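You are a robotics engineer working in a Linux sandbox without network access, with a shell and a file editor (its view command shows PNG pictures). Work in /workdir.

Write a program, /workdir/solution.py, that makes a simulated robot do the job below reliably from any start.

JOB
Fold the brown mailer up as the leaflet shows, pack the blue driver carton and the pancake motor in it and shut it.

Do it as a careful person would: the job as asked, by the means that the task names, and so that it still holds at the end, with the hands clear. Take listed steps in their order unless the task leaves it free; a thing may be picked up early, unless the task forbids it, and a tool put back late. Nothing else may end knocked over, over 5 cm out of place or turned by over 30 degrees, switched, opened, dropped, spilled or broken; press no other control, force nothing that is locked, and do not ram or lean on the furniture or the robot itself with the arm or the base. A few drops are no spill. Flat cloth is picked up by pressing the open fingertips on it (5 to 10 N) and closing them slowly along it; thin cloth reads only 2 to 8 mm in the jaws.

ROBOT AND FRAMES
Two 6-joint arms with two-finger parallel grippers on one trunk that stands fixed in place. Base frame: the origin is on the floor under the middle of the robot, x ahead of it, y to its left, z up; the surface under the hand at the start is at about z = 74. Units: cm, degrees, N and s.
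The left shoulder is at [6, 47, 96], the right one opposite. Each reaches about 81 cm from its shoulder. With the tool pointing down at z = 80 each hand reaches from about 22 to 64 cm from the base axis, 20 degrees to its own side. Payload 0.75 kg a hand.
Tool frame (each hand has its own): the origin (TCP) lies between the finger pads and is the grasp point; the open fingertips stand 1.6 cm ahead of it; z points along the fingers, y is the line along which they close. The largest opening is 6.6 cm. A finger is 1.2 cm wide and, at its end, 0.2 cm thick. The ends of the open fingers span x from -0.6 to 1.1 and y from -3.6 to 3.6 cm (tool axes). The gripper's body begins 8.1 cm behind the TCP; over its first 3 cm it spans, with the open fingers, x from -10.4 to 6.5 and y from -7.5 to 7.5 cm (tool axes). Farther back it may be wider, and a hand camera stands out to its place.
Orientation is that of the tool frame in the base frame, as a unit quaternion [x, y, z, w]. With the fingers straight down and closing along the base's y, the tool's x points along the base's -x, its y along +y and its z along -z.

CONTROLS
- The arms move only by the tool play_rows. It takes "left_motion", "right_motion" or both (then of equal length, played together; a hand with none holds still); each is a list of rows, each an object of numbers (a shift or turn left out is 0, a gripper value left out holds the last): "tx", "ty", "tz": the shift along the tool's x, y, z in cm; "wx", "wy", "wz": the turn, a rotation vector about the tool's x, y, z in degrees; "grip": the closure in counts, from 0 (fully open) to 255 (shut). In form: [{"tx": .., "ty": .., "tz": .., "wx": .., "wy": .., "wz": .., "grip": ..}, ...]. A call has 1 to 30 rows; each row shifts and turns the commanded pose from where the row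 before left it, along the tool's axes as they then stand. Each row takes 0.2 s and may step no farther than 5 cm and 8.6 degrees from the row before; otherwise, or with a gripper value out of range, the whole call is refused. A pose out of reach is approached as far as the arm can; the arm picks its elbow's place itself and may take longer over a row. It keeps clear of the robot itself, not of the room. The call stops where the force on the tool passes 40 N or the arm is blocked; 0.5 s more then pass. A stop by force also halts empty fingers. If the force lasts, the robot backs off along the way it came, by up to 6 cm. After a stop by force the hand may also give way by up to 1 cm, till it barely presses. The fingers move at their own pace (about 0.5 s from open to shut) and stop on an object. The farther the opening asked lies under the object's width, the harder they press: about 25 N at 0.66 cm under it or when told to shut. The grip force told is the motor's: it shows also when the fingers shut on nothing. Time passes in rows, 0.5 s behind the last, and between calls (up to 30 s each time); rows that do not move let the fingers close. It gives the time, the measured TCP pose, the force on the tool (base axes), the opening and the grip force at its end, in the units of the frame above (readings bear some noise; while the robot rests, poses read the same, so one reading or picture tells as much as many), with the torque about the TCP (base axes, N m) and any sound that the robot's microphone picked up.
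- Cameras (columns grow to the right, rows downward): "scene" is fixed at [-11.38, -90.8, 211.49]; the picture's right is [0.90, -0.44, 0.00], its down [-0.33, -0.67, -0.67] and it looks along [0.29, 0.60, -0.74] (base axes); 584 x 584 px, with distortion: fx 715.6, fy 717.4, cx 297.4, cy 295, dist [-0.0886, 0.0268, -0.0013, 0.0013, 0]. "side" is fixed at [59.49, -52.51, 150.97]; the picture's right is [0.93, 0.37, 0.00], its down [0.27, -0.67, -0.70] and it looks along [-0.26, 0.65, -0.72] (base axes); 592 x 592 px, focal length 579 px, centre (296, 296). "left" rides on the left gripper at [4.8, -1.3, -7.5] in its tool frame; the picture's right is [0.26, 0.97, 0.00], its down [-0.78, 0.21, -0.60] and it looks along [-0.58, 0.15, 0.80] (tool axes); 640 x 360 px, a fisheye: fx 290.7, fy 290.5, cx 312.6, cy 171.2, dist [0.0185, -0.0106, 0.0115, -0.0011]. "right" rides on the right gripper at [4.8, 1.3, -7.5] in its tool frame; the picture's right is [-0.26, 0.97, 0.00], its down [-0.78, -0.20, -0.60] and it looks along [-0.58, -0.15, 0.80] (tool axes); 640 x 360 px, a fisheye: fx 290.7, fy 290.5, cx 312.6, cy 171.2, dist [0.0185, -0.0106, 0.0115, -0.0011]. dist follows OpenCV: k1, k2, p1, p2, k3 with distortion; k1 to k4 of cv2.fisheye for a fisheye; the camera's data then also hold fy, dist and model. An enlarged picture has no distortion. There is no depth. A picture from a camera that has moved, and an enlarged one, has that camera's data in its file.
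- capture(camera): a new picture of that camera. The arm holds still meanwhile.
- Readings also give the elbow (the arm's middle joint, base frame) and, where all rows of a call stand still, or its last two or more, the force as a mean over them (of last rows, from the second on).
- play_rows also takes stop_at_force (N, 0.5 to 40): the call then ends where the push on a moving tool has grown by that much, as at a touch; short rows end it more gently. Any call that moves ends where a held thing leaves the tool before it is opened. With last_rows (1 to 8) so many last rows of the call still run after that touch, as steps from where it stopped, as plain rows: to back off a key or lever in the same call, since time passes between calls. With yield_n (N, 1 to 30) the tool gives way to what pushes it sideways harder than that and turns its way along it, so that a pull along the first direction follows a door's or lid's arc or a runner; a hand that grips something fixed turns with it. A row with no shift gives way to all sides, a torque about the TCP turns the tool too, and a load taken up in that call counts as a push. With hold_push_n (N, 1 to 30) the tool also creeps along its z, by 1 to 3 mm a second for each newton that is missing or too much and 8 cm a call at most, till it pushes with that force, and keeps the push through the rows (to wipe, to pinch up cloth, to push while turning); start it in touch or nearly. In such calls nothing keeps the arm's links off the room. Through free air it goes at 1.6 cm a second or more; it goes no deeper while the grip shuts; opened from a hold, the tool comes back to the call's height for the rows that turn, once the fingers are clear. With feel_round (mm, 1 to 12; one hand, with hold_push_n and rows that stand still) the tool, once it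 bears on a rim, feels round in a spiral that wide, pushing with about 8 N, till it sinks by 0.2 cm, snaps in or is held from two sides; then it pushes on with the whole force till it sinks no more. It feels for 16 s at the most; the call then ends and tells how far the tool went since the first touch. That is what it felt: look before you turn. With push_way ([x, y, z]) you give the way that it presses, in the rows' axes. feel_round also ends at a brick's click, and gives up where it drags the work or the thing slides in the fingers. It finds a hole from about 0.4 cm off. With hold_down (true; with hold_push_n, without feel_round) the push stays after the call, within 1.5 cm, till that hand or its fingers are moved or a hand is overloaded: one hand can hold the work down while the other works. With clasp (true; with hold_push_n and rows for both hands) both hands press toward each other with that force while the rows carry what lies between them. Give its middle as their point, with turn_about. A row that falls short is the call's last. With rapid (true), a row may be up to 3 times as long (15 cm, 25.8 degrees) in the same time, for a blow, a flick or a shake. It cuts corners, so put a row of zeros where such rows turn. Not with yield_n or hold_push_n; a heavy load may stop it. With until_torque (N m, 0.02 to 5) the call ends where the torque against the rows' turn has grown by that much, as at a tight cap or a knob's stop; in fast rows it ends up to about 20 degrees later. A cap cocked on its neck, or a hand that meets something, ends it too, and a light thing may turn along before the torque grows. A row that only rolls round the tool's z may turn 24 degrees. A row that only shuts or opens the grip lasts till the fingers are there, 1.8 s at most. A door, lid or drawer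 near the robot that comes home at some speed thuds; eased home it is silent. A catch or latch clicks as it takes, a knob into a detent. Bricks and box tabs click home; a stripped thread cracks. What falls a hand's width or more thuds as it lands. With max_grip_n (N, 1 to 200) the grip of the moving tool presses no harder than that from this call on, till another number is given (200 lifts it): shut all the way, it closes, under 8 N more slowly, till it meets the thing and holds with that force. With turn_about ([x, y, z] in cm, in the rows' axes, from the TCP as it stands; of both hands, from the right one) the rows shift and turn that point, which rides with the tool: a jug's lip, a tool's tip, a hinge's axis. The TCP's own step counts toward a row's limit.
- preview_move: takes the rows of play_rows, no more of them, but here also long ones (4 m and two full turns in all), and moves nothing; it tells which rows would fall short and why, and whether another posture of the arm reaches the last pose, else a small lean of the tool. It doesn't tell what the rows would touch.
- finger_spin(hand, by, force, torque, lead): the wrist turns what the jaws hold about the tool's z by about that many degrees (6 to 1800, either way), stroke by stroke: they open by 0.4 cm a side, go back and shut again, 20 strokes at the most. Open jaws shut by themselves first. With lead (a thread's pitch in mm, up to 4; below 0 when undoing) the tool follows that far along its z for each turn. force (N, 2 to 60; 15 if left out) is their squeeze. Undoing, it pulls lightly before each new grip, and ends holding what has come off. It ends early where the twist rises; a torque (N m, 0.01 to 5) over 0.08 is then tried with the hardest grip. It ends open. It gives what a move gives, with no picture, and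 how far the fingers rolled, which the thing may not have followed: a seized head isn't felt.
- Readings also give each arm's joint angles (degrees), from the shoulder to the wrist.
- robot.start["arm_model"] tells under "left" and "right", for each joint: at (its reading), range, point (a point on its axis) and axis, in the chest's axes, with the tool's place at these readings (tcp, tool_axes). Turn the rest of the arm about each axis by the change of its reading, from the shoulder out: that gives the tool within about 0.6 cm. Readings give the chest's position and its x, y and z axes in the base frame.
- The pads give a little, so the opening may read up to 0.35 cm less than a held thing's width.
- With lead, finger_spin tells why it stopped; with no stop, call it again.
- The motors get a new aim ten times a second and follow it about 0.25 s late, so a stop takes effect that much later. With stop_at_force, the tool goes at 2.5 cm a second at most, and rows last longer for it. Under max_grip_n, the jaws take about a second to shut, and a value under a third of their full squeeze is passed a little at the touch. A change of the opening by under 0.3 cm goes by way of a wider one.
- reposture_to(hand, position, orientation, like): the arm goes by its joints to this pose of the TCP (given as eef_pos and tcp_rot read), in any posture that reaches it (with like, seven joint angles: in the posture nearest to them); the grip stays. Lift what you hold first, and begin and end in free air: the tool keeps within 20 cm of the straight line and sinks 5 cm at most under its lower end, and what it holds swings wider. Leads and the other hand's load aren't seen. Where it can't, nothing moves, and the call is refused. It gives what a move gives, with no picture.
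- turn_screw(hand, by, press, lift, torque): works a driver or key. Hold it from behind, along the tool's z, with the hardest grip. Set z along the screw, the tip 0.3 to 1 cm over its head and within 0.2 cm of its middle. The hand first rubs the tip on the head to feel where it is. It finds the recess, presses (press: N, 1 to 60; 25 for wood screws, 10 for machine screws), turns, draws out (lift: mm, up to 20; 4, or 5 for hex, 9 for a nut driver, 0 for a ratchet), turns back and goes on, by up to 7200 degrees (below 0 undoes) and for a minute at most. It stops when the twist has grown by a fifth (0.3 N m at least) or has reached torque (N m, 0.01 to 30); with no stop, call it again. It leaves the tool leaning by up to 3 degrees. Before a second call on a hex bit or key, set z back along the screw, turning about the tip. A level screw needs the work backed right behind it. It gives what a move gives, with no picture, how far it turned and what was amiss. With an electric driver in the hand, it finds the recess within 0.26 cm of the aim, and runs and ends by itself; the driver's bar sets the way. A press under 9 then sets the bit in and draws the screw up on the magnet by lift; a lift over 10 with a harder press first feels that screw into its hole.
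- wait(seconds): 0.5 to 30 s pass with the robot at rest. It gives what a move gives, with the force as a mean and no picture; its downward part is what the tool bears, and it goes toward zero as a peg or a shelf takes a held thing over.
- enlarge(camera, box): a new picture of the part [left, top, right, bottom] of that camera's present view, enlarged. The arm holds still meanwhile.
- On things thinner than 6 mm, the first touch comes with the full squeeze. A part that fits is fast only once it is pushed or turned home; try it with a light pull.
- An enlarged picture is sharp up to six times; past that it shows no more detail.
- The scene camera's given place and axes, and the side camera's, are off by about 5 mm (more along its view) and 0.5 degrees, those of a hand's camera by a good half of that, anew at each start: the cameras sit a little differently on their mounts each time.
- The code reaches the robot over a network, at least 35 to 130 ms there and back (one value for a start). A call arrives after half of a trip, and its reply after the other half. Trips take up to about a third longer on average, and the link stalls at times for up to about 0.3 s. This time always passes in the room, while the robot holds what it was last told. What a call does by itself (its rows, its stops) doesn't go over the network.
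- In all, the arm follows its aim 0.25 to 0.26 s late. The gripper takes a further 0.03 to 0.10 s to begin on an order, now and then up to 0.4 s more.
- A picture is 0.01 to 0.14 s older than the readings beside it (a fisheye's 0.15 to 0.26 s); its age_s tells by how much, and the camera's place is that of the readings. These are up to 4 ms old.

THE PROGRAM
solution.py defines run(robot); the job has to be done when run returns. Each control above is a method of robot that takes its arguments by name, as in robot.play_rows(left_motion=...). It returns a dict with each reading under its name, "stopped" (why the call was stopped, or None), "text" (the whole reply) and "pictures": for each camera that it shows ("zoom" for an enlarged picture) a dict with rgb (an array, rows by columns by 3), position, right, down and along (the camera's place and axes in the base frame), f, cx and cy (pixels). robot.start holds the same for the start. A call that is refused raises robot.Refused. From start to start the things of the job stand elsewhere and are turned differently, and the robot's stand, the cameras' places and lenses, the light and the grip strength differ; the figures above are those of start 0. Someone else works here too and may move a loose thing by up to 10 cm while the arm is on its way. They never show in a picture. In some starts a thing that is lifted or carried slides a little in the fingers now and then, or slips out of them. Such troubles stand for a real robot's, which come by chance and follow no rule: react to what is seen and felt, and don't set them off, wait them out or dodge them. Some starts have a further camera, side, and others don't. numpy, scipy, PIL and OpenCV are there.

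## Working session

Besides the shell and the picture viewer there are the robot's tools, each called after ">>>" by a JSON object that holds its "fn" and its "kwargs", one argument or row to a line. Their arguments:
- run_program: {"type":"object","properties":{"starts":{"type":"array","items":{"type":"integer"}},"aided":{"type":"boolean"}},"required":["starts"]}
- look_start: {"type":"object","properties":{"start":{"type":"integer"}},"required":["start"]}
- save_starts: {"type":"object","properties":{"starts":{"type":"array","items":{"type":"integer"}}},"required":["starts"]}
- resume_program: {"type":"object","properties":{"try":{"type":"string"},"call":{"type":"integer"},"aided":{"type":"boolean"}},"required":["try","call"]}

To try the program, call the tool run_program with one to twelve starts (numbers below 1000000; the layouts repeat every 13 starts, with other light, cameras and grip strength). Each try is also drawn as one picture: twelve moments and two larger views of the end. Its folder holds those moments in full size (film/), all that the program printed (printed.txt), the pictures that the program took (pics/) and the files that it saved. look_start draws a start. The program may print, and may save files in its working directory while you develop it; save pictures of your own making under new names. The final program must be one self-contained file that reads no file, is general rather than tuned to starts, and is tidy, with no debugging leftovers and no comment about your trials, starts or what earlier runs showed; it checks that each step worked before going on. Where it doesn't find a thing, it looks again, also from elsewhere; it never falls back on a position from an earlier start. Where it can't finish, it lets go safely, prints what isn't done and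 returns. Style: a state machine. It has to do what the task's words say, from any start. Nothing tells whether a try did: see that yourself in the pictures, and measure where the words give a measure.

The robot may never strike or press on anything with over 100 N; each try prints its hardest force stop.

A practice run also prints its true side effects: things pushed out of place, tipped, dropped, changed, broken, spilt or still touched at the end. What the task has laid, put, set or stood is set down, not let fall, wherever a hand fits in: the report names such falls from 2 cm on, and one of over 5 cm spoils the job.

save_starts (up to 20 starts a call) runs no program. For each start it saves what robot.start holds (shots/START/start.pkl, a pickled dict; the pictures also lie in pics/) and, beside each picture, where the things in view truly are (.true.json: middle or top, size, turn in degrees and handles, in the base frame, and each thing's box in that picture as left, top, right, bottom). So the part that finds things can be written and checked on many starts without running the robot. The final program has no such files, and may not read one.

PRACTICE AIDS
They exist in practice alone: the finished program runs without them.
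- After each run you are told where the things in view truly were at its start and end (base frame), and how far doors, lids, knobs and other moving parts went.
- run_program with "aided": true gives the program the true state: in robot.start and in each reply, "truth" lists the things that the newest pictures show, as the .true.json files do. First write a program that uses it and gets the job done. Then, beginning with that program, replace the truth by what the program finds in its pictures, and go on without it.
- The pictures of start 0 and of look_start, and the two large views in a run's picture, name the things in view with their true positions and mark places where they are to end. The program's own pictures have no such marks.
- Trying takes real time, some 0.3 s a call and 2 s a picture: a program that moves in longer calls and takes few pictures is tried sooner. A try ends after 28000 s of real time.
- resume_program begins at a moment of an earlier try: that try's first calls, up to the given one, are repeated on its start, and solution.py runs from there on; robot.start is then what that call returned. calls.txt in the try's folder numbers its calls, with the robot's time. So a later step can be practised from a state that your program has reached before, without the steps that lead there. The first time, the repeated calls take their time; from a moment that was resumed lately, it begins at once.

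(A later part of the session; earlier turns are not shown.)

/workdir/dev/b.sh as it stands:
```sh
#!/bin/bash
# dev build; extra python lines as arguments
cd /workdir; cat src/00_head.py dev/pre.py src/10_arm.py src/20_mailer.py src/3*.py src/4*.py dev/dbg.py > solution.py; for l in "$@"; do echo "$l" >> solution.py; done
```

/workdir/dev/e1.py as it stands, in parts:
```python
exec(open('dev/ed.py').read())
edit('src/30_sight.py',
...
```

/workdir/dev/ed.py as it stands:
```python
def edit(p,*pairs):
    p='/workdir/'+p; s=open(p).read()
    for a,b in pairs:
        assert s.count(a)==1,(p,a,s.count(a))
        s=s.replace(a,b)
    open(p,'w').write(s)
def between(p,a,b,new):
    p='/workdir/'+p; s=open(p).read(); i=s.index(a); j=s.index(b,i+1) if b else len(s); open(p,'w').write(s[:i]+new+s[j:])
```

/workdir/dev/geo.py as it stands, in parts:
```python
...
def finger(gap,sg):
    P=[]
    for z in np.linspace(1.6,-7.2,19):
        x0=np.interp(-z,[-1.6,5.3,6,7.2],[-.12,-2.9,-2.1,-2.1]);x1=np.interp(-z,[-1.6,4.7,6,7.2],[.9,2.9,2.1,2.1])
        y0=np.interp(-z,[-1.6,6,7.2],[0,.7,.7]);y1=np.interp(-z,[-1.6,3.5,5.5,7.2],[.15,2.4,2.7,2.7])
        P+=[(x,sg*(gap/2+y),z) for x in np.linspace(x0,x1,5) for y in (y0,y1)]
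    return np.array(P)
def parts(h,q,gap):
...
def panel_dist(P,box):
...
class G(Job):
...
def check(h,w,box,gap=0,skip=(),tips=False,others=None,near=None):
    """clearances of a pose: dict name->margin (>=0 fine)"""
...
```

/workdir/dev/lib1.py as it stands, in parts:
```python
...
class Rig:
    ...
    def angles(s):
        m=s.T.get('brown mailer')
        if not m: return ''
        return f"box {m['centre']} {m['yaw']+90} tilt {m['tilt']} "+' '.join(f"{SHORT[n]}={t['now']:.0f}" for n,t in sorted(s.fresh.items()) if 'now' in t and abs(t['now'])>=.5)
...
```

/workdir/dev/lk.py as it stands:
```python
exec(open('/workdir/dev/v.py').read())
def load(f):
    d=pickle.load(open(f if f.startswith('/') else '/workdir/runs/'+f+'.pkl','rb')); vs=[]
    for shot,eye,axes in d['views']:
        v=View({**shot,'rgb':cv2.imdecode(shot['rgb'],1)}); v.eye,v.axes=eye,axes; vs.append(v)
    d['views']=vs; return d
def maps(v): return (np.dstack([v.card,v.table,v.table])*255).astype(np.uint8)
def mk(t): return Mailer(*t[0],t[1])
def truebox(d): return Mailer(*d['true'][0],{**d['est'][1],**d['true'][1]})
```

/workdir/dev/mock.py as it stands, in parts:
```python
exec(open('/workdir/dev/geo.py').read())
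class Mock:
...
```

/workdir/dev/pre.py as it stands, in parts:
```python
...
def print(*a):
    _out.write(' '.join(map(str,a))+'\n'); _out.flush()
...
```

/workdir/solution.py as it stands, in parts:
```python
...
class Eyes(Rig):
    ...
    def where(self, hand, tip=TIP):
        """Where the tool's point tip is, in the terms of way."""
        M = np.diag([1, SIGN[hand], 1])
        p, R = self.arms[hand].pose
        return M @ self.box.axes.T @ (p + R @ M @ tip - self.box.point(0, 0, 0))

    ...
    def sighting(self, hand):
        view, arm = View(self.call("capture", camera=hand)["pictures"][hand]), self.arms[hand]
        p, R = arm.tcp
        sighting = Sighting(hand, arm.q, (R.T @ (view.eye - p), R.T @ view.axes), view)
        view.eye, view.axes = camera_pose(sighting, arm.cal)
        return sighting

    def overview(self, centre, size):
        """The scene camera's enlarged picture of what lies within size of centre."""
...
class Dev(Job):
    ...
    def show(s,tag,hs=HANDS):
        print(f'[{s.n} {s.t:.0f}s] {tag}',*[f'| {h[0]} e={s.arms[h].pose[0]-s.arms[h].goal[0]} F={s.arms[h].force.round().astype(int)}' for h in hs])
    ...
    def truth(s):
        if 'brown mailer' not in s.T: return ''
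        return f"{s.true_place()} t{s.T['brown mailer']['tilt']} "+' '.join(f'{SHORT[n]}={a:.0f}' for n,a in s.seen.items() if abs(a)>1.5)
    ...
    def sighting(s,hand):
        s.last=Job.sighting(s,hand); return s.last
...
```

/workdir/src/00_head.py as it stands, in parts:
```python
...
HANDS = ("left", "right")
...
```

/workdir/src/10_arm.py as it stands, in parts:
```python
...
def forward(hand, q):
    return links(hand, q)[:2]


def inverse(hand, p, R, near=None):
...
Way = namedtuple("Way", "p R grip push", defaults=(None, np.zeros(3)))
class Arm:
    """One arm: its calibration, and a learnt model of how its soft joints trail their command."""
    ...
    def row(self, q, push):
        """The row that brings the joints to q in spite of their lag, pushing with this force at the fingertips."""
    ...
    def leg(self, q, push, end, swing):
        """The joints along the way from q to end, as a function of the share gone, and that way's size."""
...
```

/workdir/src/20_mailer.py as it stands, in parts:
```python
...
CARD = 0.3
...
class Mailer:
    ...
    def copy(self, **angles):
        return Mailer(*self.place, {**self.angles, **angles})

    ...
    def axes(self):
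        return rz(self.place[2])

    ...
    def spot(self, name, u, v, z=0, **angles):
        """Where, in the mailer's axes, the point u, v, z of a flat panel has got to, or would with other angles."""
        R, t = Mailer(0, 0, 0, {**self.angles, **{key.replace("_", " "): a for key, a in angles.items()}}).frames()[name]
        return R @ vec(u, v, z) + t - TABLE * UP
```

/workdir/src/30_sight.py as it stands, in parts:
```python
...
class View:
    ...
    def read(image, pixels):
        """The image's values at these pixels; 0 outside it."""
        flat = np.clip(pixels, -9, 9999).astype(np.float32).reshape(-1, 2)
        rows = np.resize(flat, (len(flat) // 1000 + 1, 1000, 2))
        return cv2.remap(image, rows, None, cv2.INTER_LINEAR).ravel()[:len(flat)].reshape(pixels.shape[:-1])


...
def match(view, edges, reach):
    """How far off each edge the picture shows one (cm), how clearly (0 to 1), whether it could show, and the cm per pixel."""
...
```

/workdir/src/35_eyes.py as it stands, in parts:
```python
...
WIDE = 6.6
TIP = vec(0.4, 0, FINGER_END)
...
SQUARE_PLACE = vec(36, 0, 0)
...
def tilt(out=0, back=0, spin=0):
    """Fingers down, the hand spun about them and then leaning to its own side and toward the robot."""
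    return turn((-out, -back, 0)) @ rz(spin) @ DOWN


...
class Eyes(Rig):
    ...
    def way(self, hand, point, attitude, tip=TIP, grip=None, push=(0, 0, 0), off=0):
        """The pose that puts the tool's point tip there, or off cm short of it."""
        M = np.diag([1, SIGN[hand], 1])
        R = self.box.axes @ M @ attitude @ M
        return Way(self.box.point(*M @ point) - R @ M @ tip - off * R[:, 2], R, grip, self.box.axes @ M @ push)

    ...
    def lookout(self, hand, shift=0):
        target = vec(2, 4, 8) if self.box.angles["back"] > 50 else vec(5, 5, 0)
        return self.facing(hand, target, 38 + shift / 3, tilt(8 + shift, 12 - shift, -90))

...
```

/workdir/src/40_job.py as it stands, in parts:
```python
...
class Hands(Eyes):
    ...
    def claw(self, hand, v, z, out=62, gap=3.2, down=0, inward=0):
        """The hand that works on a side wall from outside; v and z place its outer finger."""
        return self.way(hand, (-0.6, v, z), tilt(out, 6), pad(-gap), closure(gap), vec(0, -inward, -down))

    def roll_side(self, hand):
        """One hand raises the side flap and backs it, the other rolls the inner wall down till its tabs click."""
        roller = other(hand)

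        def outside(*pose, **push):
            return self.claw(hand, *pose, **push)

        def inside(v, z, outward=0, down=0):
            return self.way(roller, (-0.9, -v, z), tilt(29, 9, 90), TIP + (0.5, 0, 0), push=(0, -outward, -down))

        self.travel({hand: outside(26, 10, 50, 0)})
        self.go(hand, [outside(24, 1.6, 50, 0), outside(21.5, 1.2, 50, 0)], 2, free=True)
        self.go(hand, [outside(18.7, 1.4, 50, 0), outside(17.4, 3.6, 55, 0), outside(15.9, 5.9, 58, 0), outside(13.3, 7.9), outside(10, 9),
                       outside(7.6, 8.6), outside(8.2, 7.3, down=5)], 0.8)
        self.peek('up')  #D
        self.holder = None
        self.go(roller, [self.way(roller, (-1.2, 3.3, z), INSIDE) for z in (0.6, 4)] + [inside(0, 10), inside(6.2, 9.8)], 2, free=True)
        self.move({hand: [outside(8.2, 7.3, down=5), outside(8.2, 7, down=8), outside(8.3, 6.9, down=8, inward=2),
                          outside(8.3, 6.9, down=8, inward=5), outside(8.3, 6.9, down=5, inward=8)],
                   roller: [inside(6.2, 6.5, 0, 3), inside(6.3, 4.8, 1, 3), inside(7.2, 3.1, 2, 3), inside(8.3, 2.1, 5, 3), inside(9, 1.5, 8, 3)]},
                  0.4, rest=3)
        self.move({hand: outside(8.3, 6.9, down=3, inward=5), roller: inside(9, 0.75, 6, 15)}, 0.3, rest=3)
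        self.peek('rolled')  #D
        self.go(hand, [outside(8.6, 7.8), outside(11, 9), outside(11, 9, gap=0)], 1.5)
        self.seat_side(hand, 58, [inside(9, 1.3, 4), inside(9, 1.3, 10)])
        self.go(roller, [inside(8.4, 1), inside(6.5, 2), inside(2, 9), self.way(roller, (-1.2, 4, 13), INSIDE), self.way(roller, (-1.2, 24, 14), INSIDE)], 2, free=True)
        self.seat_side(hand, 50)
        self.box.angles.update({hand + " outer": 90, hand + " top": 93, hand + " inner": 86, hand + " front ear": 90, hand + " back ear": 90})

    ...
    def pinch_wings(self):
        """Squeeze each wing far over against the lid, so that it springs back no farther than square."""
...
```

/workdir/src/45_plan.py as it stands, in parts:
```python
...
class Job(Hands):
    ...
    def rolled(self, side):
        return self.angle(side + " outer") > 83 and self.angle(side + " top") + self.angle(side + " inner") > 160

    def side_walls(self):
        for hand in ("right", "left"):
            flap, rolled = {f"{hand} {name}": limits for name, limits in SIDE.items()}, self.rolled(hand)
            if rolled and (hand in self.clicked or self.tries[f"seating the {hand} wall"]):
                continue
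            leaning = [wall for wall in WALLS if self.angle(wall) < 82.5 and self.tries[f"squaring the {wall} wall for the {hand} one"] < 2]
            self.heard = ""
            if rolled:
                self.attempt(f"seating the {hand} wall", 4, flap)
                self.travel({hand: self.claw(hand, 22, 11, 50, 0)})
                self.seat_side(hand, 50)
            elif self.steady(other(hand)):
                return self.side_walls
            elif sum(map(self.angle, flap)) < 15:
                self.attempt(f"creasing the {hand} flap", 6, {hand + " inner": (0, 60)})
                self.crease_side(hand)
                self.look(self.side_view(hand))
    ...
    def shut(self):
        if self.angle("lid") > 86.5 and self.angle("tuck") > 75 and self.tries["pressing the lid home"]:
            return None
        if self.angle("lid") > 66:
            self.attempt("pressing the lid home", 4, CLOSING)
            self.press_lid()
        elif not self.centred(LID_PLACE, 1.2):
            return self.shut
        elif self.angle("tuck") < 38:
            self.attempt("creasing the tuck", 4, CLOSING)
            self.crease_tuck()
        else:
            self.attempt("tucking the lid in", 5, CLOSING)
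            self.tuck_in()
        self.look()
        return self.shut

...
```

```bash
cd /workdir && cat dev/geo.py; cat dev/m.py; cat > dev/t3.py <<'E'
exec(open('/workdir/dev/lk.py').read())
import os
for f in sorted(glob.glob('/workdir/runs/09[89]_*/look*.pkl')):
    d=pickle.load(open(f,'rb'))
    if re.match('folding the (left|right) back ear',d['what']) and any('back ear' in k for k in d['loose']):
        side=d['what'].split()[2]
        n=int(f[-6:-4]); p=pickle.load(open(f[:-6]+f'{n-1:02d}.pkl','rb')); T=p['true'][1]; E=d['prior'][1]
        print(f[14:-4],side[0],'res %.0f'%d['est'][1][side+' back ear'],p['est'][0],'err',p['est'][0]-p['true'][0],' '.join(f"{k}={p['est'][1][k]:.0f}/{T.get(k,np.nan):.0f}" for k in ('back','lid',side+' back ear',side+' wing')))
E
python3 dev/t3.py
```

```text
"""Dry run of solution.py on an ideal robot: joint limits, singularity, table, stand, hand-to-hand and panel clearance."""
import sys,os,builtins
os.chdir('/tmp')
exec(open('/workdir/solution.py').read())
from scipy.spatial import cKDTree
def boxpts(x,y,z,st=.7):
    g=[np.linspace(a,b,max(2,int(abs(b-a)/st)+1)) for a,b in (x,y,z)]; P=np.stack(np.meshgrid(*g),-1).reshape(-1,3)
    k=np.zeros(len(P),bool)
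    for i,(a,b) in enumerate((x,y,z)): k|=(P[:,i]==a)|(P[:,i]==b)
    return P[k]
def finger(gap,sg):
    P=[]
    for z in np.linspace(1.6,-7.2,19):
        x0=np.interp(-z,[-1.6,5.3,6,7.2],[-.12,-2.9,-2.1,-2.1]);x1=np.interp(-z,[-1.6,4.7,6,7.2],[.9,2.9,2.1,2.1])
        y0=np.interp(-z,[-1.6,6,7.2],[0,.7,.7]);y1=np.interp(-z,[-1.6,3.5,5.5,7.2],[.15,2.4,2.7,2.7])
        P+=[(x,sg*(gap/2+y),z) for x in np.linspace(x0,x1,5) for y in (y0,y1)]
    return np.array(P)
def parts(h,q,gap):
    p,R,ax,pt=links(h,q); m=-SIGN[h]
    F=np.vstack([finger(gap,1),finger(gap,-1)])
    L=dict(tips=F[F[:,2]>-2.5],fingers=F[F[:,2]<=-2.5],rail=np.vstack([boxpts((-2.1,2.1),(-7.5,7.5),(-10,-7.2)),boxpts((-3.7,3.1),(-4,4),(-10.7,-9.5))]),
      eye=boxpts((2,6.5),(m*1.3-1,m*1.3+1),(-9.4,-7.2)),d405=np.vstack([boxpts((-10.4,-6.3),(-2.6,2.6),(-13.5,-9.2)),boxpts((-6.3,-2),(-1.5,1.5),(-13.4,-11))]),wrist=boxpts((-3,3),(-3,3),(-22,-10.7),1))
    L={k:v@R.T+p for k,v in L.items()}
    d=unit(pt[3]-pt[2]); e=ax[4]; f=np.cross(d,e)
    L['fore']=boxpts((-2.5,2.5),(-3,3),(0,30),1.5)@np.array([f,e,d])+pt[2]
    return L
def panel_dist(P,box):
    out={}
    for n,(R,t) in box.frames().items():
        Q=(P-t)@R; o=PANELS[n].outline; a,b=o,np.roll(o,-1,0); x,y=Q[:,0,None],Q[:,1,None]
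        ins=(((a[:,1]>y)!=(b[:,1]>y))&(x<(b[:,0]-a[:,0])*(y-a[:,1])/(b[:,1]-a[:,1]+1e-12)+a[:,0])).sum(1)%2==1
        e=b-a; s=np.clip(((Q[:,None,:2]-a)*e).sum(2)/(e*e).sum(1),0,1); d2=np.linalg.norm(Q[:,None,:2]-a-s[...,None]*e,axis=2).min(1)*~ins
        out[n]=np.hypot(d2,np.maximum(0,np.abs(Q[:,2])-.15)).min()
    return out

MOCK=True
class G(Job):
    def __init__(s,place=WORK_PLACE,**ang):
        s.box=Mailer(*place,{k.replace('_',' '):v for k,v in ang.items()})
def check(h,w,box,gap=0,skip=(),tips=False,others=None,near=None):
    """clearances of a pose: dict name->margin (>=0 fine)"""
    q=inverse(h,w.p,w.R,near); out={}
    out['reach']=57.5-np.linalg.norm(w.p-20*w.R[:,2]-shoulder(h)); out['q5']=(abs(q[4])-18)/10
    out['lim']=(np.minimum(q-LIMITS[0],LIMITS[1]-q).min()-5)/10
    P=parts(h,q,gap); X=np.vstack([v for k,v in P.items() if k!='tips'])
    out['table']=X[:,2].min()-74.5
    out['stand']=np.maximum(X[:,0]-18.0,X[:,2]-85.5).min()
    X=X[X[:,2]<101]
    for n,d in panel_dist(X,box).items():
        if n not in skip: out[n]=d-.4
    if tips:
        for n,d in panel_dist(P['tips'],box).items():
            if n not in tips and n not in skip: out[n]=min(out[n],d-.2)
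    if others is not None: out['hands']=cKDTree(others).query(X)[0].min()-1.5
    return out,q,np.vstack(list(P.values()))
def worst(o,n=3): return ', '.join(f'{k} {v:.1f}' for k,v in sorted(o.items(),key=lambda kv:kv[1])[:n])
import builtins; print=builtins.print
import sys,glob
from PIL import Image, ImageDraw
run=sorted(glob.glob('/workdir/runs/*'))[-1] if sys.argv[1]=='-' else glob.glob(f'/workdir/runs/{sys.argv[1]}*')[0]
fs=[f for f in sorted(glob.glob(run+'/pics/*.png')) if not f.split('/')[-1].startswith('000')]
if len(sys.argv)>2 and sys.argv[2]!='-': fs=eval('fs['+sys.argv[2]+']')
S=int(sys.argv[3]) if len(sys.argv)>3 else 400
C=min(len(fs),max(1,1600//S)); W=Image.new('RGB',(C*S,((len(fs)-1)//C+1)*S))
for i,f in enumerate(fs):
    im=Image.open(f).convert('RGB'); im.thumbnail((S,S)); ImageDraw.Draw(im).text((3,3),f.split('/')[-1][:-4],fill=(255,0,0)); W.paste(im,((i%C)*S,(i//C)*S))
W.save('/workdir/pics/a.png'); print(run,len(fs))
098_start0/look12 l res 87 [36.16  0.85  0.94] err [ 0.16 -0.07 -0.04] back=83/83 lid=4/4 left back ear=-7/-7 left wing=1/nan
098_start0/look15 r res 87 [36.36  0.65  0.99] err [0.15 0.03 0.01] back=75/75 lid=4/4 right back ear=-7/-7 right wing=1/nan
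098_start1/look14 l res 85 [36.25  0.6   0.48] err [ 0.05 -0.05 -0.32] back=83/83 lid=5/4 left back ear=-9/-9 left wing=2/nan
098_start1/look17 r res 86 [36.33  0.29  0.51] err [ 0.13 -0.06 -0.29] back=76/76 lid=5/4 right back ear=-8/-9 right wing=0/nan
098_start10/look13 l res 86 [36.34  0.77  0.77] err [ 0.01 -0.04  0.38] back=84/84 lid=4/3 left back ear=-10/-11 left wing=1/nan
098_start10/look16 r res 87 [36.46  0.51  0.8 ] err [ 0.04 -0.01  0.41] back=77/77 lid=3/3 right back ear=-10/-11 right wing=0/nan
098_start11/look13 l res 85 [35.99  0.91  1.21] err [ 0.04 -0.01 -0.53] back=83/83 lid=5/5 left back ear=-8/-8 left wing=1/nan
098_start11/look16 r res 88 [36.    0.77  1.24] err [ 0.05 -0.05 -0.51] back=75/76 lid=5/4 right back ear=-8/-8 right wing=0/nan
098_start12/look13 l res 25 [36.07  0.66  1.34] err [-0.02 -0.1   0.02] back=83/83 lid=5/5 left back ear=-8/-8 left wing=1/nan
098_start12/look14 l res 86 [34.92  1.08  8.72] err [ 0.03 -0.07 -0.59] back=85/85 lid=3/3 left back ear=25/26 left wing=1/nan
098_start12/look17 r res 86 [35.15  0.59  8.85] err [-0.05 -0.06 -0.46] back=74/75 lid=4/3 right back ear=-7/-7 right wing=0/nan
098_start2/look15 l res 85 [35.93  0.71  1.24] err [0.1  0.04 0.59] back=83/83 lid=4/4 left back ear=-10/-10 left wing=1/nan
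098_start2/look18 r res 87 [36.06  0.43  1.25] err [ 0.13 -0.04  0.61] back=75/76 lid=4/4 right back ear=-10/-10 right wing=0/nan
098_start5/look12 l res 85 [36.3   0.69  1.02] err [ 0.04 -0.09  0.51] back=85/86 lid=3/3 left back ear=-15/-15 left wing=0/nan
098_start5/look15 r res 86 [36.45  0.4   1.06] err [ 0.1  -0.08  0.55] back=76/77 lid=4/4 right back ear=-15/-15 right wing=0/nan
098_start6/look16 l res 85 [36.36  0.51  0.88] err [-0.02 -0.02 -0.61] back=84/84 lid=5/5 left back ear=-12/-12 left wing=1/nan
098_start6/look19 r res 87 [36.58  0.16  1.06] err [-0.   -0.06 -0.42] back=76/76 lid=5/5 right back ear=-12/-12 right wing=0/nan
098_start7/look12 l res 86 [36.05  0.74  0.82] err [-0.05 -0.09 -0.61] back=84/84 lid=5/4 left back ear=-11/-11 left wing=1/nan
098_start7/look15 r res 87 [36.1   0.48  0.9 ] err [ 0.01 -0.05 -0.53] back=76/76 lid=5/4 right back ear=-10/-11 right wing=1/nan
098_start9/look16 l res 86 [36.55  0.5   0.78] err [0.15 0.03 0.83] back=84/84 lid=5/5 left back ear=-10/-9 left wing=1/nan
098_start9/look19 r res 86 [36.59  0.24  0.84] err [ 0.09 -0.03 -0.11] back=76/76 lid=5/5 right back ear=-9/-9 right wing=0/nan
099_start13/look12 l res 87 [36.13  0.79  0.9 ] err [ 0.15 -0.01 -0.15] back=83/83 lid=4/4 left back ear=-8/-8 left wing=1/nan
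099_start13/look15 r res 87 [36.39  0.49  1.09] err [ 0.21 -0.01  0.04] back=74/74 lid=4/4 right back ear=-8/-8 right wing=1/nan
099_start14/look14 l res 85 [36.42  0.73  0.63] err [ 0.12 -0.1  -0.2 ] back=81/82 lid=4/4 left back ear=-5/-5 left wing=1/nan
099_start14/look17 r res 87 [36.38  0.49  0.58] err [-0.02 -0.14 -0.25] back=74/75 lid=5/4 right back ear=-5/-5 right wing=-0/nan
099_start15/look13 l res 86 [36.22  0.82  0.91] err [ 0.1  -0.06  0.23] back=82/83 lid=4/4 left back ear=-8/-8 left wing=1/nan
099_start15/look16 r res 87 [36.34  0.71  0.91] err [0.13 0.03 0.23] back=74/74 lid=3/4 right back ear=-9/-8 right wing=1/nan
099_start16/look13 l res 85 [36.04  0.51  0.6 ] err [ 0.18  0.02 -0.09] back=85/85 lid=5/4 left back ear=-13/-12 left wing=1/nan
099_start16/look16 r res 85 [36.27  0.19  0.63] err [ 0.12 -0.   -0.07] back=76/76 lid=5/4 right back ear=-12/-12 right wing=1/nan
099_start17/look12 l res 85 [35.99  0.87  0.98] err [-0.01  0.07 -0.24] back=81/82 lid=5/4 left back ear=-5/-6 left wing=1/nan
099_start17/look15 r res 88 [36.02  0.58  1.06] err [ 0.02 -0.03 -0.16] back=73/74 lid=4/4 right back ear=-6/-6 right wing=0/nan
099_start18/look11 l res 24 [35.93  0.75  1.14] err [ 0.05 -0.06  0.5 ] back=82/82 lid=4/3 left back ear=-6/-6 left wing=1/nan
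099_start18/look15 l res 85 [35.75  0.65  2.07] err [0.07 0.03 0.43] back=83/83 lid=2/2 left back ear=24/23 left wing=-1/nan
099_start18/look18 r res 89 [35.91  0.4   2.04] err [ 0.13 -0.11  0.4 ] back=73/74 lid=2/2 right back ear=-7/-6 right wing=0/nan
099_start19/look12 l res 85 [36.19  0.63  1.14] err [-0.07 -0.   -0.4 ] back=84/84 lid=5/4 left back ear=-9/-10 left wing=1/nan
099_start19/look15 r res 87 [36.36  0.37  1.13] err [-0.   -0.07 -0.41] back=75/76 lid=5/4 right back ear=-10/-9 right wing=0/nan
099_start20/look12 l res 85 [36.15  1.01  1.23] err [ 0.01 -0.1  -0.21] back=83/83 lid=3/3 left back ear=-10/-10 left wing=1/nan
099_start20/look15 r res 87 [36.32  0.58  1.25] err [-0.01 -0.13 -0.19] back=74/75 lid=4/3 right back ear=-10/-10 right wing=0/nan
099_start21/look13 l res 84 [36.3   1.02  0.85] err [-0.01  0.11  0.16] back=82/82 lid=4/4 left back ear=-5/-6 left wing=1/nan
099_start21/look16 r res 88 [36.41  0.59  0.75] err [-0.01 -0.12  0.06] back=74/75 lid=5/4 right back ear=-6/-6 right wing=0/nan
099_start22/look11 l res 85 [36.15  1.11  2.48] err [0.17 0.04 0.65] back=83/83 lid=5/4 left back ear=-7/-8 left wing=1/nan
099_start22/look14 r res 87 [36.3   0.84  2.53] err [ 0.13 -0.03  0.69] back=76/76 lid=4/4 right back ear=-8/-8 right wing=0/nan
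099_start23/look12 l res 87 [36.16  0.71  0.81] err [0.01 0.01 0.46] back=83/84 lid=4/4 left back ear=-10/-9 left wing=1/nan
099_start23/look15 r res 87 [36.2   0.65  0.88] err [ 0.05 -0.05  0.53] back=75/75 lid=4/4 right back ear=-10/-9 right wing=0/nan
099_start25/look12 l res 86 [36.25  0.49 -0.11] err [-0.09  0.04 -0.42] back=81/82 lid=5/4 left back ear=-5/-6 left wing=2/nan
099_start25/look15 r res 87 [36.34  0.19 -0.02] err [ 0.   -0.06 -0.32] back=74/74 lid=4/4 right back ear=-5/-6 right wing=0/nan
```

```bash
cd /workdir && dev/b.sh PEEK=False >/dev/null; cat > dev/t4.py <<'E'
exec(open('/workdir/dev/geo.py').read())
def run_(att,label):
  print(label)
  for back in (86,83,75):
    g=G(SQUARE_PLACE+(0,0.7,1),front=76,back=back,lid=4,left_front_ear=86)
    ear='left back ear'; m=1; row=[]
    for angle in (-8,10,25,40,55,70,90,110,130,152):
        point=g.box.spot(ear,9.6,13.8,-CARD,**{ear:angle})
        w=g.way('left',point,att(angle))
        b=g.box.copy(**{ear:angle}); q=inverse('left',w.p,w.R); P=parts('left',q,0)
        c={(k,n):d for k,v in P.items() for n,d in panel_dist(v,b).items() if not(k=='tips' and n==ear) and not (k=='fingers' and n==ear)}
        (k,n),d=min(c.items(),key=lambda kv:kv[1])
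        lw=min(((k,n),d) for (k,n),d in c.items()) if 0 else min([(d,k,n) for (k,n),d in c.items() if n in('left wing','lid')])
        o,_,_=check('left',w,b)
        row.append(f'{angle}: {d:.1f} {k[:3]}/{n.replace("left ","")} (wing {lw[0]:.1f} {lw[1][:3]}) r{o["reach"]:.0f} q{o["q5"]:.1f} t{o["table"]:.1f}')
    print(' ',back,'\n    '.join(['']+row))
run_(lambda a:tilt(63,np.interp(a,(0,150),(-5,15)),-72),'now')
E
python3 dev/t4.py
```

```text
now
  86 
    -8: 2.8 eye/inner (wing 3.6 tip) r16 q4.1 t2.3
    10: 2.8 eye/inner (wing 3.8 tip) r18 q4.0 t2.4
    25: 2.7 eye/inner (wing 3.9 tip) r19 q3.9 t2.4
    40: 2.6 eye/inner (wing 3.8 tip) r21 q3.8 t2.4
    55: 2.6 eye/inner (wing 3.4 fin) r22 q3.6 t2.4
    70: 2.6 eye/inner (wing 3.0 fin) r22 q3.5 t2.4
    90: 2.2 tip/front ear (wing 2.3 d40) r22 q3.4 t2.3
    110: 1.5 tip/front ear (wing 1.6 d40) r22 q3.2 t2.2
    130: 1.2 tip/front ear (wing 1.3 d40) r21 q3.1 t2.0
    152: 0.5 rai/wing (wing 0.5 rai) r20 q2.9 t1.8
  83 
    -8: 2.7 eye/inner (wing 3.6 tip) r16 q4.1 t2.3
    10: 2.8 eye/inner (wing 3.9 tip) r18 q4.0 t2.4
    25: 2.7 eye/inner (wing 3.9 tip) r19 q3.9 t2.5
    40: 2.8 eye/inner (wing 3.8 tip) r21 q3.7 t2.5
    55: 2.8 eye/inner (wing 3.4 fin) r21 q3.6 t2.6
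    70: 2.8 eye/inner (wing 3.0 fin) r22 q3.5 t2.6
    90: 2.4 tip/front ear (wing 2.5 fin) r22 q3.4 t2.5
    110: 1.7 tip/front ear (wing 2.2 fin) r22 q3.2 t2.4
    130: 1.4 tip/front ear (wing 1.6 rai) r21 q3.1 t2.2
    152: 0.5 rai/wing (wing 0.5 rai) r20 q2.9 t1.9
  75 
    -8: 2.6 eye/inner (wing 3.7 tip) r16 q4.1 t2.0
    10: 2.8 eye/inner (wing 4.0 tip) r17 q4.0 t2.4
    25: 2.9 eye/inner (wing 3.9 tip) r19 q3.9 t2.6
    40: 3.0 eye/inner (wing 3.7 tip) r20 q3.7 t2.8
    55: 3.1 eye/inner (wing 3.5 fin) r21 q3.6 t2.9
    70: 3.2 eye/inner (wing 3.2 fin) r22 q3.5 t3.0
    90: 3.0 fin/wing (wing 3.0 fin) r22 q3.3 t3.0
    110: 2.3 tip/front ear (wing 2.6 rai) r22 q3.1 t2.8
    130: 1.5 rai/wing (wing 1.5 rai) r21 q3.0 t2.5
    152: 0.6 rai/wing (wing 0.6 rai) r20 q2.9 t2.1
```

```bash
cd /workdir && cat > dev/t5.py <<'E'
exec(open('/workdir/dev/lk.py').read())
for f in sorted(glob.glob('/workdir/runs/099_*/look*.pkl')):
    d=pickle.load(open(f,'rb'))
    if re.match('setting the wings',d['what']):
        n=int(f[-6:-4]); p=pickle.load(open(f[:-6]+f'{n-1:02d}.pkl','rb')); T=p['true'][1]; E=d['prior'][1]
        print(f[14:-4],'res %.0f %.0f'%(d['est'][1]['left wing'],d['est'][1]['right wing']),d['est'][0]-p['est'][0],p['est'][0],'err',p['est'][0]-p['true'][0],' '.join(f"{k}={p['est'][1][k]:.0f}/{T.get(k,np.nan):.0f}" for k in ('back','lid','left wing','right wing','tuck')))
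E
python3 dev/t5.py; python3 dev/res.py 099_start18 | sed -n 14,30p; python3 dev/res.py 099_start20 | tail -16; cat dev/b.sh dev/res.py; cat dev/ev_all.txt
```

```text
099_start13/look27 res 95 93 [ 0.1   0.38 -0.06] [36.07 -0.   -0.55] err [ 0.19 -0.01  0.41] back=86/nan lid=5/6 left wing=56/57 right wing=53/54 tuck=-2/-1
099_start14/look30 res 93 95 [0.18 0.13 0.01] [36.12  0.16 -0.19] err [ 0.11 -0.07 -0.02] back=86/nan lid=7/7 left wing=54/55 right wing=55/56 tuck=-2/-1
099_start15/look27 res 95 93 [ 0.22  0.27 -0.42] [37.33  0.96  0.39] err [ 0.11 -0.02  0.71] back=86/nan lid=4/4 left wing=56/57 right wing=56/57 tuck=-1/-1
099_start17/look28 res 91 96 [ 0.19 -4.08  5.96] [37.35  0.56  3.03] err [ 0.06  0.04 -0.19] back=86/nan lid=3/4 left wing=54/56 right wing=55/56 tuck=-1/-1
099_start18/look30 res 91 95 [ 0.27 -0.2   0.79] [36.21 -0.03  1.09] err [ 0.14 -0.04  0.45] back=85/nan lid=6/6 left wing=54/56 right wing=56/56 tuck=-1/-1
099_start19/look27 res 94 94 [-0.05  0.18 -0.8 ] [36.07  0.01 -0.38] err [-0.   -0.03  0.08] back=86/nan lid=7/7 left wing=54/57 right wing=55/56 tuck=-2/-1
099_start20/look27 res 55 54 [-5.21 -2.04 -9.03] [36.03  0.07 -0.24] err [-0.01 -0.14 -0.68] back=87/nan lid=6/6 left wing=54/56 right wing=54/55 tuck=-1/-1
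099_start20/look29 res 93 94 [-0.04  0.23 -1.16] [36.03  0.02 -0.6 ] err [-0.01 -0.09 -0.04] back=87/nan lid=8/8 left wing=54/56 right wing=54/55 tuck=-1/-1
099_start21/look31 res 93 94 [ 0.03 -0.23 -0.03] [36.09  0.18 -0.57] err [-0.03 -0.02 -0.26] back=85/nan lid=6/6 left wing=53/56 right wing=55/56 tuck=-2/-1
099_start22/look25 res 93 95 [ 0.26 -0.1  -0.13] [37.62  1.06  3.03] err [ 0.14 -0.01  0.19] back=85/nan lid=5/5 left wing=54/56 right wing=55/56 tuck=-1/-1
099_start23/look26 res 95 93 [ 0.17 -0.26 -0.73] [37.67  0.71  0.22] err [ 0.02 -0.07 -0.13] back=86/nan lid=6/6 left wing=56/57 right wing=56/56 tuck=-2/-1
099_start25/look26 res 95 93 [0.09 0.29 0.08] [37.91  0.48 -0.17] err [-0.04 -0.08 -0.47] back=86/nan lid=6/7 left wing=55/57 right wing=55/57 tuck=-1/-1
[(0, 'calibrate'), (26, 'clear_table'), (35, 'clear_table'), (41, 'place_blank'), (53, 'place_blank'), (53, 'front_wall'), (69, 'front_wall'), (82, 'front_wall'), (100, 'front_wall'), (100, 'back_wall'), (118, 'back_wall'), (131, 'back_wall'), (131, 'square_up'), (143, 'square_up'), (154, 'square_up'), (154, 'ears'), (161, 'ears'), (169, 'ears'), (177, 'ears'), (185, 'ears'), (193, 'ears'), (201, 'ears'), (201, 'side_walls'), (213, 'side_walls'), (226, 'side_walls'), (244, 'side_walls'), (251, 'side_walls'), (263, 'side_walls'), (282, 'side_walls'), (282, 'pack'), (293, 'pack'), (297, 'pack'), (308, 'pack'), (312, 'pack'), (316, 'wings'), (325, 'wings'), (333, 'wings'), (344, 'wings'), (353, 'wings'), (364, 'wings'), (364, 'shut'), (372, 'shut'), (385, 'shut'), (399, 'shut'), (407, 'shut')]
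#!/bin/bash
# dev build; extra python lines as arguments
cd /workdir; cat src/00_head.py dev/pre.py src/10_arm.py src/20_mailer.py src/3*.py src/4*.py dev/dbg.py > solution.py; for l in "$@"; do echo "$l" >> solution.py; done
import sys,pickle,glob
def pts(name): return pickle.load(open(glob.glob(f'/workdir/runs/{name}')[0]+'/points.pkl','rb'))
if len(sys.argv)<3: print([(p['n'],p['state']) for p in pts(sys.argv[1])]); sys.exit()
import numpy as np
L=[[p for p in pts(a) if p['n']==int(n)][-1] for a,n in zip(sys.argv[1::2],sys.argv[2::2])]
print('RESUME='+repr(L).replace('np.float64','float'))
```

```bash
cd /workdir && sed -n '/turning the wings in 1/,/creasing the tuck 1/p' runs/099_start17/out.txt | cut -c1-215;  python3 dev/res.py 099_start18; cat > dev/t6.py <<'E'
exec(open('/workdir/dev/geo.py').read())
class R(G):
    def __init__(s,*a,**k): G.__init__(s,*a,**k); s.log=[]
    def travel(s,p,**k): s.log.append(('travel',p))
    def move(s,p,*a,**k): s.log.append(('move',p))
    def call(s,*a,**k): pass
    def peek(s,*a): pass
ang=dict(front=86,back=87,lid=6,left_wing=55,right_wing=55,**{f'{h}_{n}':a for h in HANDS for n,a in (('outer',90),('top',92),('inner',87),('front_ear',90),('back_ear',90))})
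g=R(SQUARE_PLACE,**ang); b0=g.box.copy(); lo=g.lookout('left'); g.pinch_wings()
def cl(w,b,gap):
    q=inverse('left',w.p,w.R); P=parts('left',q,gap)
    c={(k,n):d for k,v in P.items() for n,d in panel_dist(v,b).items()}
    return ', '.join(f'{k}/{n} {d:.1f}' for (k,n),d in sorted(c.items(),key=lambda kv:kv[1])[:4])
w0=g.log[0][1]['left'][0]; w1=g.log[1][1]['left'][0]
print('gaps',WIDE*(1-w0.grip/255),WIDE*(1-w1.grip/255), lo.p,w0.p,w1.p)
q0,q1=inverse('left',lo.p,lo.R),inverse('left',w0.p,w0.R); print(q0,q1)
a=Arm.__new__(Arm); a.hand='left'; a.cal=np.zeros(21)
al,_=a.leg(q0,np.zeros(3),w0,True)
for s in np.linspace(0,1,11):
    p,Rr=forward('left',al(s)[0]); print('T %.1f'%s,cl(Way(p,Rr),b0,WIDE*(1-w0.grip/255)))
for s in np.linspace(0,1,13):
    print('M %.2f'%s,cl(Way(w0.p+s*(w1.p-w0.p),w1.R),b0,WIDE*(1-w1.grip/255)))
for w in g.log[2][1]['left']: print(WIDE*(1-w.grip/255), b0.axes.T@(w.p+w.R@TIP-b0.point(0,0,0)))
E
python3 dev/t6.py
```

```text
--- turning the wings in 1
[355 945s] turned [37.19  0.51  3.22] t0  | l e=[ 0.36  0.34 -0.03] F=[-3  6  0] | r e=[ 0.36 -0.37 -0.  ] F=[-2 -3  2]
[360 953s 1630r] LOOK27 [37.35  0.56  3.03] d[0.99 0.01 0.44] err[ 0.06  0.04 -0.19] fit 621/736/0 B=86 lid=3 Li=96(+10) Lw=54(-2) Rw=55
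--- setting the wings 1
[364 977s] pinched [37.9  -0.09  3.22] t0  | l e=[ 0.32  0.43 -0.07] F=[-6  7  1] | r e=[ 0.27 -0.25 -0.07] F=[-6 -5  1]
[365 982s] opened [37.51 -3.49  9.22] t0  | l e=[0.06 0.05 0.07] F=[ 8 -4 -4] | r e=[ 0.22 -0.06  0.08] F=[10  5 -3]
[371 992s 1713r] LOOK28 [37.54 -3.52  8.99] d[ 0.19 -4.08  5.96] err[ 0.03 -0.04 -0.23] fit 549/664/0 B=86 lid=4 Lw=91 Rw=96
--- centring the box 1
[380 1026s 1764r] LOOK29 [33.64  2.44 -0.21] d[ 0.14 -0.06 -0.21] err[0.05 0.04 0.57] fit 623/722/0 Li=96(+9)
--- creasing the tuck 1
[(0, 'calibrate'), (26, 'clear_table'), (36, 'clear_table'), (49, 'clear_table'), (56, 'place_blank'), (56, 'front_wall'), (74, 'front_wall'), (87, 'front_wall'), (105, 'front_wall'), (105, 'back_wall'), (123, 'back_wall'), (136, 'back_wall'), (136, 'square_up'), (148, 'square_up'), (159, 'square_up'), (159, 'ears'), (166, 'ears'), (174, 'ears'), (182, 'ears'), (182, 'square_up'), (194, 'square_up'), (205, 'square_up'), (205, 'ears'), (212, 'ears'), (220, 'ears'), (228, 'ears'), (236, 'ears'), (244, 'ears'), (244, 'side_walls'), (256, 'side_walls'), (269, 'side_walls'), (287, 'side_walls'), (294, 'side_walls'), (306, 'side_walls'), (324, 'side_walls'), (324, 'pack'), (335, 'pack'), (339, 'pack'), (350, 'pack'), (354, 'pack'), (358, 'wings'), (367, 'wings'), (375, 'wings'), (386, 'wings'), (386, 'shut'), (394, 'shut'), (407, 'shut'), (421, 'shut'), (429, 'shut')]
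gaps 3.0697562509931045 3.0697562509931045 [ 30.3   16.59 107.26] [41.11 25.45 98.06] [41.11 13.45 88.46]
[ 53.91  -3.38  92.77  -5.07  77.1  -35.54] [ 11.91   5.57 110.26  50.38  63.93  78.65]
T 0.0 tips/tuck 15.4, fingers/tuck 17.7, tips/left wing 18.2, tips/lid 18.5
T 0.1 tips/tuck 15.0, fingers/tuck 17.2, tips/left wing 17.3, tips/lid 17.8
T 0.2 tips/tuck 14.8, tips/left wing 16.5, fingers/tuck 17.1, tips/lid 17.3
T 0.3 tips/tuck 14.4, tips/left wing 15.9, fingers/tuck 16.5, tips/lid 16.9
T 0.4 tips/tuck 13.7, tips/left wing 15.2, fingers/tuck 15.6, tips/lid 16.0
T 0.5 tips/tuck 13.3, tips/left wing 14.6, fingers/tuck 15.2, tips/lid 15.4
T 0.6 tips/tuck 13.2, tips/left wing 14.2, tips/lid 14.9, fingers/tuck 15.4
T 0.7 tips/tuck 13.3, tips/left wing 14.1, tips/lid 14.9, fingers/tuck 15.8
T 0.8 tips/tuck 13.7, tips/left wing 14.2, tips/lid 14.9, fingers/tuck 16.2
T 0.9 tips/left wing 14.4, tips/tuck 14.5, tips/lid 15.3, fingers/tuck 17.2
T 1.0 tips/left wing 14.6, tips/tuck 15.6, tips/lid 16.0, fingers/tuck 18.6
M 0.00 tips/left wing 14.6, tips/tuck 15.6, tips/lid 16.0, fingers/tuck 18.6
M 0.08 tips/left wing 13.3, tips/tuck 14.5, tips/lid 14.8, fingers/left wing 17.4
M 0.17 tips/left wing 12.0, tips/tuck 13.5, tips/lid 13.6, fingers/left wing 16.1
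M 0.25 tips/left wing 10.8, tips/lid 12.4, tips/tuck 12.5, fingers/left wing 14.8
M 0.33 tips/left wing 9.5, tips/lid 11.3, tips/tuck 11.5, fingers/left wing 13.6
M 0.42 tips/left wing 8.3, tips/lid 10.1, tips/tuck 10.5, fingers/left wing 12.3
M 0.50 tips/left wing 7.1, tips/lid 9.1, tips/tuck 9.5, fingers/left wing 11.0
M 0.58 tips/left wing 5.9, tips/lid 8.0, tips/tuck 8.5, fingers/left wing 9.7
M 0.67 tips/left wing 4.7, tips/lid 7.0, tips/tuck 7.5, fingers/left wing 8.5
M 0.75 tips/left wing 3.6, tips/lid 6.0, tips/tuck 6.6, fingers/left wing 7.2
M 0.83 tips/left wing 2.6, tips/lid 5.0, fingers/left wing 5.9, tips/tuck 6.0
M 0.92 tips/left wing 1.7, tips/lid 4.0, fingers/left wing 4.7, tips/tuck 5.4
M 1.00 tips/left wing 0.9, tips/lid 3.0, fingers/left wing 3.4, tips/tuck 4.9
4.327253821889562 [ 4.48 10.65 13.55]
4.771879097439574 [ 4.26  9.32 13.52]
4.253143344265552 [ 4.09  7.78 13.53]
3.3854748902243395 [ 4.31  6.39 13.56]
2.5813105404133294 [ 4.71  5.57 13.6 ]
1.648359710323958 [ 5.17  5.03 13.65]
```

```bash
cd /workdir && cat dev/ev_all.txt; cat > dev/e2.py <<'E'
exec(open('dev/ed.py').read())
edit('src/40_job.py',
('''        self.travel({hand: outside(26, 10, 50, 0)})
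        self.go(hand, [outside(24, 1.6, 50, 0), outside(21.5, 1.2, 50, 0)], 2, free=True)
        self.go(hand, [outside(18.7, 1.4, 50, 0), outside(17.4, 3.6, 55, 0), outside(15.9, 5.9, 58, 0), outside(13.3, 7.9), outside(10, 9),
                       outside(7.6, 8.6), outside(8.2, 7.3, down=5)], 0.8)
''','''        if self.box.angles[hand + " outer"] < 30:
            before = outside(24.3, 1.3, 50, 0)
            rising = [outside(v, z, out, 0) for v, z, out in ((21.7, 0.9, 50), (20.4, 2.2, 50), (18.7, 1.4, 50), (17.4, 3.6, 55), (15.9, 5.9, 58))]
            rising += [outside(13.3, 7.9), outside(10, 9), outside(7.6, 8.6)]
        else:
            before = outside(17, 7, gap=5.2)
            rising = [outside(v, z, gap=5.2) for v, z in ((12.7, 7), (10, 8.4), (7.7, 9))]
        self.travel({hand: outside(26, 10, 50, 0)})
        self.go(hand, before, 2, free=True)
        self.go(hand, rising + [outside(8.2, 7.3, down=5)], 0.8)
'''),
('''v and z place its outer finger.''','''v and z place its upper finger.'''))
edit('src/45_plan.py',
('''        return self.angle(side + " outer") > 83 and self.angle(side + " top") + self.angle(side + " inner") > 160
''','''        return self.angle(side + " outer") > 83 and (side in self.clicked or self.angle(side + " top") + self.angle(side + " inner") > 160)
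'''),
('''            self.heard = ""
''','''            self.heard = ""
            self.clicked.discard(hand)
'''),
('''self.angle("lid") > 86.5 and self.angle("tuck") > 75''','''self.angle("lid") > 86 and self.angle("tuck") > 68'''))
E
python3 dev/e2.py
cat > dev/p_ear.py <<'E'
_go=Dev.go
def go(s,hand,path,speed=3.0,**o):
    if s.what.startswith('folding the left back') and isinstance(path,list) and len(path)==11:
        for a,b in ((0,3),(3,5),(5,7),(7,9),(9,11)):
            _go(s,hand,path[a:b],speed,**o); s.overview(s.box.point(5,9,7),12); s.sighting(hand); s.show(f'{b} {s.where(hand)} '+s.truth())
    else: _go(s,hand,path,speed,**o)
Dev.go=go
E
dev/b.sh PEEK=False "$(python3 dev/res.py 099_start18 174)" "UNTIL='folding the right'" "$(cat dev/p_ear.py)"; python3 -m py_compile solution.py
```

```text
(no output)
```

>>> {"fn": "resume_program", "kwargs": {
  "try": "099_start18",
  "call": 174,
  "aided": true
}}

```text
start 18: the program ran to its end; ended at 449 s after 31 calls; force stops 0; side effects: spares box is still touched; picture: runs/100_start18/film.png
truly, at the start (base frame, cm): brown mailer middle [35.7, 7.8, 74.1], turned -67.0 degrees; blue driver carton middle [40.0, 30.7, 74.9], turned 13.0 degrees; brown mailer inside top [36.1, 8.0, 74.3], turned -67.0 degrees; pancake motor middle [46.7, -20.7, 74.9], turned -82.0 degrees; brown mailer right front ear middle [32.1, -6.8, 74.1], turned to -0.0 degrees (shut 90.0, open 0.0); brown mailer right wall top middle [42.0, -7.4, 74.1], turned to 0.0 degrees (shut 90.0, open 0.0); brown mailer right outer wall middle [40.7, -4.2, 74.1], turned to -0.0 degrees (shut 90.0, open 0.0); brown mailer right inner wall middle [43.3, -10.6, 74.1], turned to 0.0 degrees (shut 90.0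, open 0.0); brown mailer left lid wing middle [48.1, 24.9, 74.1], turned to 0.0 degrees (shut 90.0, open 0.0); brown mailer left back ear middle [39.3, 22.5, 74.1], turned to 0.0 degrees (shut 90.0, open 0.0); brown mailer front wall middle [27.4, 4.4, 74.1], turned to 0.0 degrees (shut 90.0, open 0.0); brown mailer right back ear middle [48.6, 0.1, 74.1], turned to 0.0 degrees (shut 90.0, open 0.0); brown mailer left wall top middle [29.4, 23.1, 74.1], turned to 0.0 degrees (shut 90.0, open 0.0); brown mailer left inner wall middle [28.1, 26.2, 74.1], turned to 0.0 degrees (shut 90.0, open 0.0); brown mailer left outer wall middle [30.7, 19.9, 74.1], turned to -0.0 degrees (shut 90.0, open 0.0); brown mailer lid middle [52.3, 14.7, 74.1], turned to -0.0 degrees (shut 90.0, open 0.0)
truly, at the end (base frame, cm): brown mailer middle [36.0, 0.7, 74.1], turned -89.0 degrees; blue driver carton middle [41.2, 47.4, 74.9], turned 1.0 degrees; brown mailer inside top [36.4, 0.7, 74.3], turned -89.0 degrees; pancake motor middle [47.2, -33.4, 74.9], turned -82.0 degrees; brown mailer left front ear middle [31.8, 10.2, 77.7], turned to 87.0 degrees (shut 90.0, open 0.0); brown mailer front wall middle [29.4, 0.6, 77.2], turned to 77.0 degrees (shut 90.0, open 0.0); brown mailer left back ear middle [40.0, 10.4, 77.8], turned to 86.6 degrees (shut 90.0, open 0.0); brown mailer left outer wall middle [35.7, 13.7, 74.2], turned to 0.0 degrees (shut 90.0, open 0.0); brown mailer back wall middle [42.8, 0.8, 77.2], turned to 74.3 degrees (shut 90.0, open 0.0); brown mailer left wall top middle [35.7, 17.2, 74.2], turned to -0.1 degrees (shut 90.0, open 0.0); brown mailer lid middle [44.8, 0.9, 85.8], turned to 3.6 degrees (shut 90.0, open 0.0); brown mailer left inner wall middle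 [35.6, 20.6, 74.2], turned to 0.2 degrees (shut 90.0, open 0.0); brown mailer left lid wing middle [44.6, 11.9, 85.9], turned to 0.8 degrees (shut 90.0, open 0.0); brown mailer right front ear middle [28.8, -11.4, 76.9], turned to -21.7 degrees (shut 90.0, open 0.0); brown mailer right outer wall middle [36.3, -12.3, 74.2], turned to 0.1 degrees (shut 90.0, open 0.0); brown mailer right back ear middle [43.3, -11.2, 77.0], turned to -6.9 degrees (shut 90.0, open 0.0)
truly, parts that move: brown mailer right front ear turns from 90 (shut) to 0 (open) degrees: -0 at the start, -46.9 to -0 on the way, -21.7 at the end; brown mailer right wall top turns from 90 (shut) to 0 (open) degrees: 0 at the start, -0.3 to 1 on the way, -0.2 at the end; brown mailer right outer wall turns from 90 (shut) to 0 (open) degrees: -0 at the start, -0.1 to 1.5 on the way, 0.1 at the end; brown mailer right inner wall turns from 90 (shut) to 0 (open) degrees: 0 at the start, 0 to 0.3 on the way, 0.2 at the end; brown mailer left lid wing turns from 90 (shut) to 0 (open) degrees: 0 at the start, 0 to 4 on the way, 0.8 at the end; brown mailer left back ear turns from 90 (shut) to 0 (open) degrees: 0 at the start, -19.9 to 149.7 on the way, 86.6 at the end; brown mailer front wall turns from 90 (shut) to 0 (open) degrees: 0 at the start, 0 to 151.8 on the way, 77 at the end; brown mailer right back ear turns from 90 (shut) to 0 (open) degrees: 0 at the start, -19.9 to 0 on the way, -6.9 at the end
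```

```bash
cd /workdir; cat runs/100_start18/out.txt | cut -c1-230; cat dev/ev_all.txt; ls runs/100_start18/pics | tr '\n' ' '; python3 dev/m.py 100_start18 '5:15' 400
```

```text
--- folding the left back ear 1
[6 404s] 3 [ 4.47 13.36  3.99] [35.68  0.72 -0.36] t0 Lbe=29 F=77 B=85 Lfe=87 Rfe=-22 Rbe=-7 | l e=[ 0.07  0.06 -0.1 ] F=[ 6  0 -7] | r e=[0.1  0.05 0.24] F=[-1 -3 22]
[9 405s] 5 [ 2.75 11.75  4.38] [35.68  0.72 -0.36] t0 Lbe=58 F=77 Lfe=87 B=92 Rfe=-22 Rbe=-7 | l e=[-0.03 -0.02  0.06] F=[ 7  0 -7] | r e=[0.1  0.06 0.24] F=[-1 -3 22]
[12 407s] 7 [2.21 9.66 4.57] [35.68  0.72 -0.36] t0 Lbe=94 Lfe=87 F=77 B=90 Rfe=-22 Rbe=-7 | l e=[0.07 0.04 0.14] F=[ 5  0 -6] | r e=[0.1  0.06 0.24] F=[-2 -3 22]
[15 409s] 9 [2.69 7.45 4.44] [35.68  0.72 -0.36] t0 Lbe=126 Lfe=87 F=77 B=85 Rfe=-22 Rbe=-7 lid=4 | l e=[0.05 0.01 0.09] F=[-4  4  5] | r e=[0.1  0.06 0.24] F=[-2 -2 22]
[18 410s] 11 [4.36 5.89 4.2 ] [35.78  0.71 -0.36] t0 Lbe=149 F=77 B=75 Lfe=87 Rfe=-22 lid=4 Rbe=-7 | l e=[0.2  0.09 0.06] F=[-4  4  4] | r e=[0.1  0.06 0.24] F=[-1 -2 22]
[19 415s] bent | l e=[0.26 0.05 0.04] F=[-3  4  4] | r e=[0.1  0.06 0.24] F=[-1 -3 22]
[23 422s 60r] LOOK1 [35.82  0.68  0.31] d[-0.11 -0.07 -0.84] err[ 0.04 -0.04  0.67] fit 366/418/0 F=76 B=74 Lbe=85(-2)
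[28 442s] pressed [-1.19  3.19  0.54] | l e=[ 0.01 -0.1   0.24] F=[-2  4 22]
[31 449s 100r] LOOK2 [36.    0.36  0.38] d[ 0.18 -0.32  0.07] err[ 0.12 -0.05  0.74] fit 338/396/0 F=76 B=74
GAVE UP until 448.9 100
099_start16/look24 getting over mishaps old {'Li': 39, 'Lt': -41} new {'Li': 42, 'Lt': -45} 
099_start16/look26 getting over mishaps old {'Li': 28, 'Lt': -45, 'Lo': 18} new {'Li': 20, 'Lt': -19} 
099_start16/look27 getting over mishaps old {'F': 5} new {'F': 4} 
099_start16/look28 getting over mishaps old {'Li': 29, 'Lt': -29} new {'Li': 36, 'Lt': -35} 
155 old bad 4 new bad 4 time 4.0595854652516135 minfit 0.7172392121244587
211_left.json 211_left.png 212_scene.json 212_scene.png 216_zoom.json 216_zoom.png 217_left.json 217_left.png 219_zoom.json 219_zoom.png 220_left.json 220_left.png 222_zoom.json 222_zoom.png 223_left.json 223_left.png 225_zoom.json 225_zoom.png 226_left.json 226_left.png 228_zoom.json 228_zoom.png 229_left.json 229_left.png 234_zoom.json 234_zoom.png 235_left.json 235_left.png 243_zoom.json 243_zoom.png 244_right.json 244_right.png /workdir/runs/100_start18 10
```

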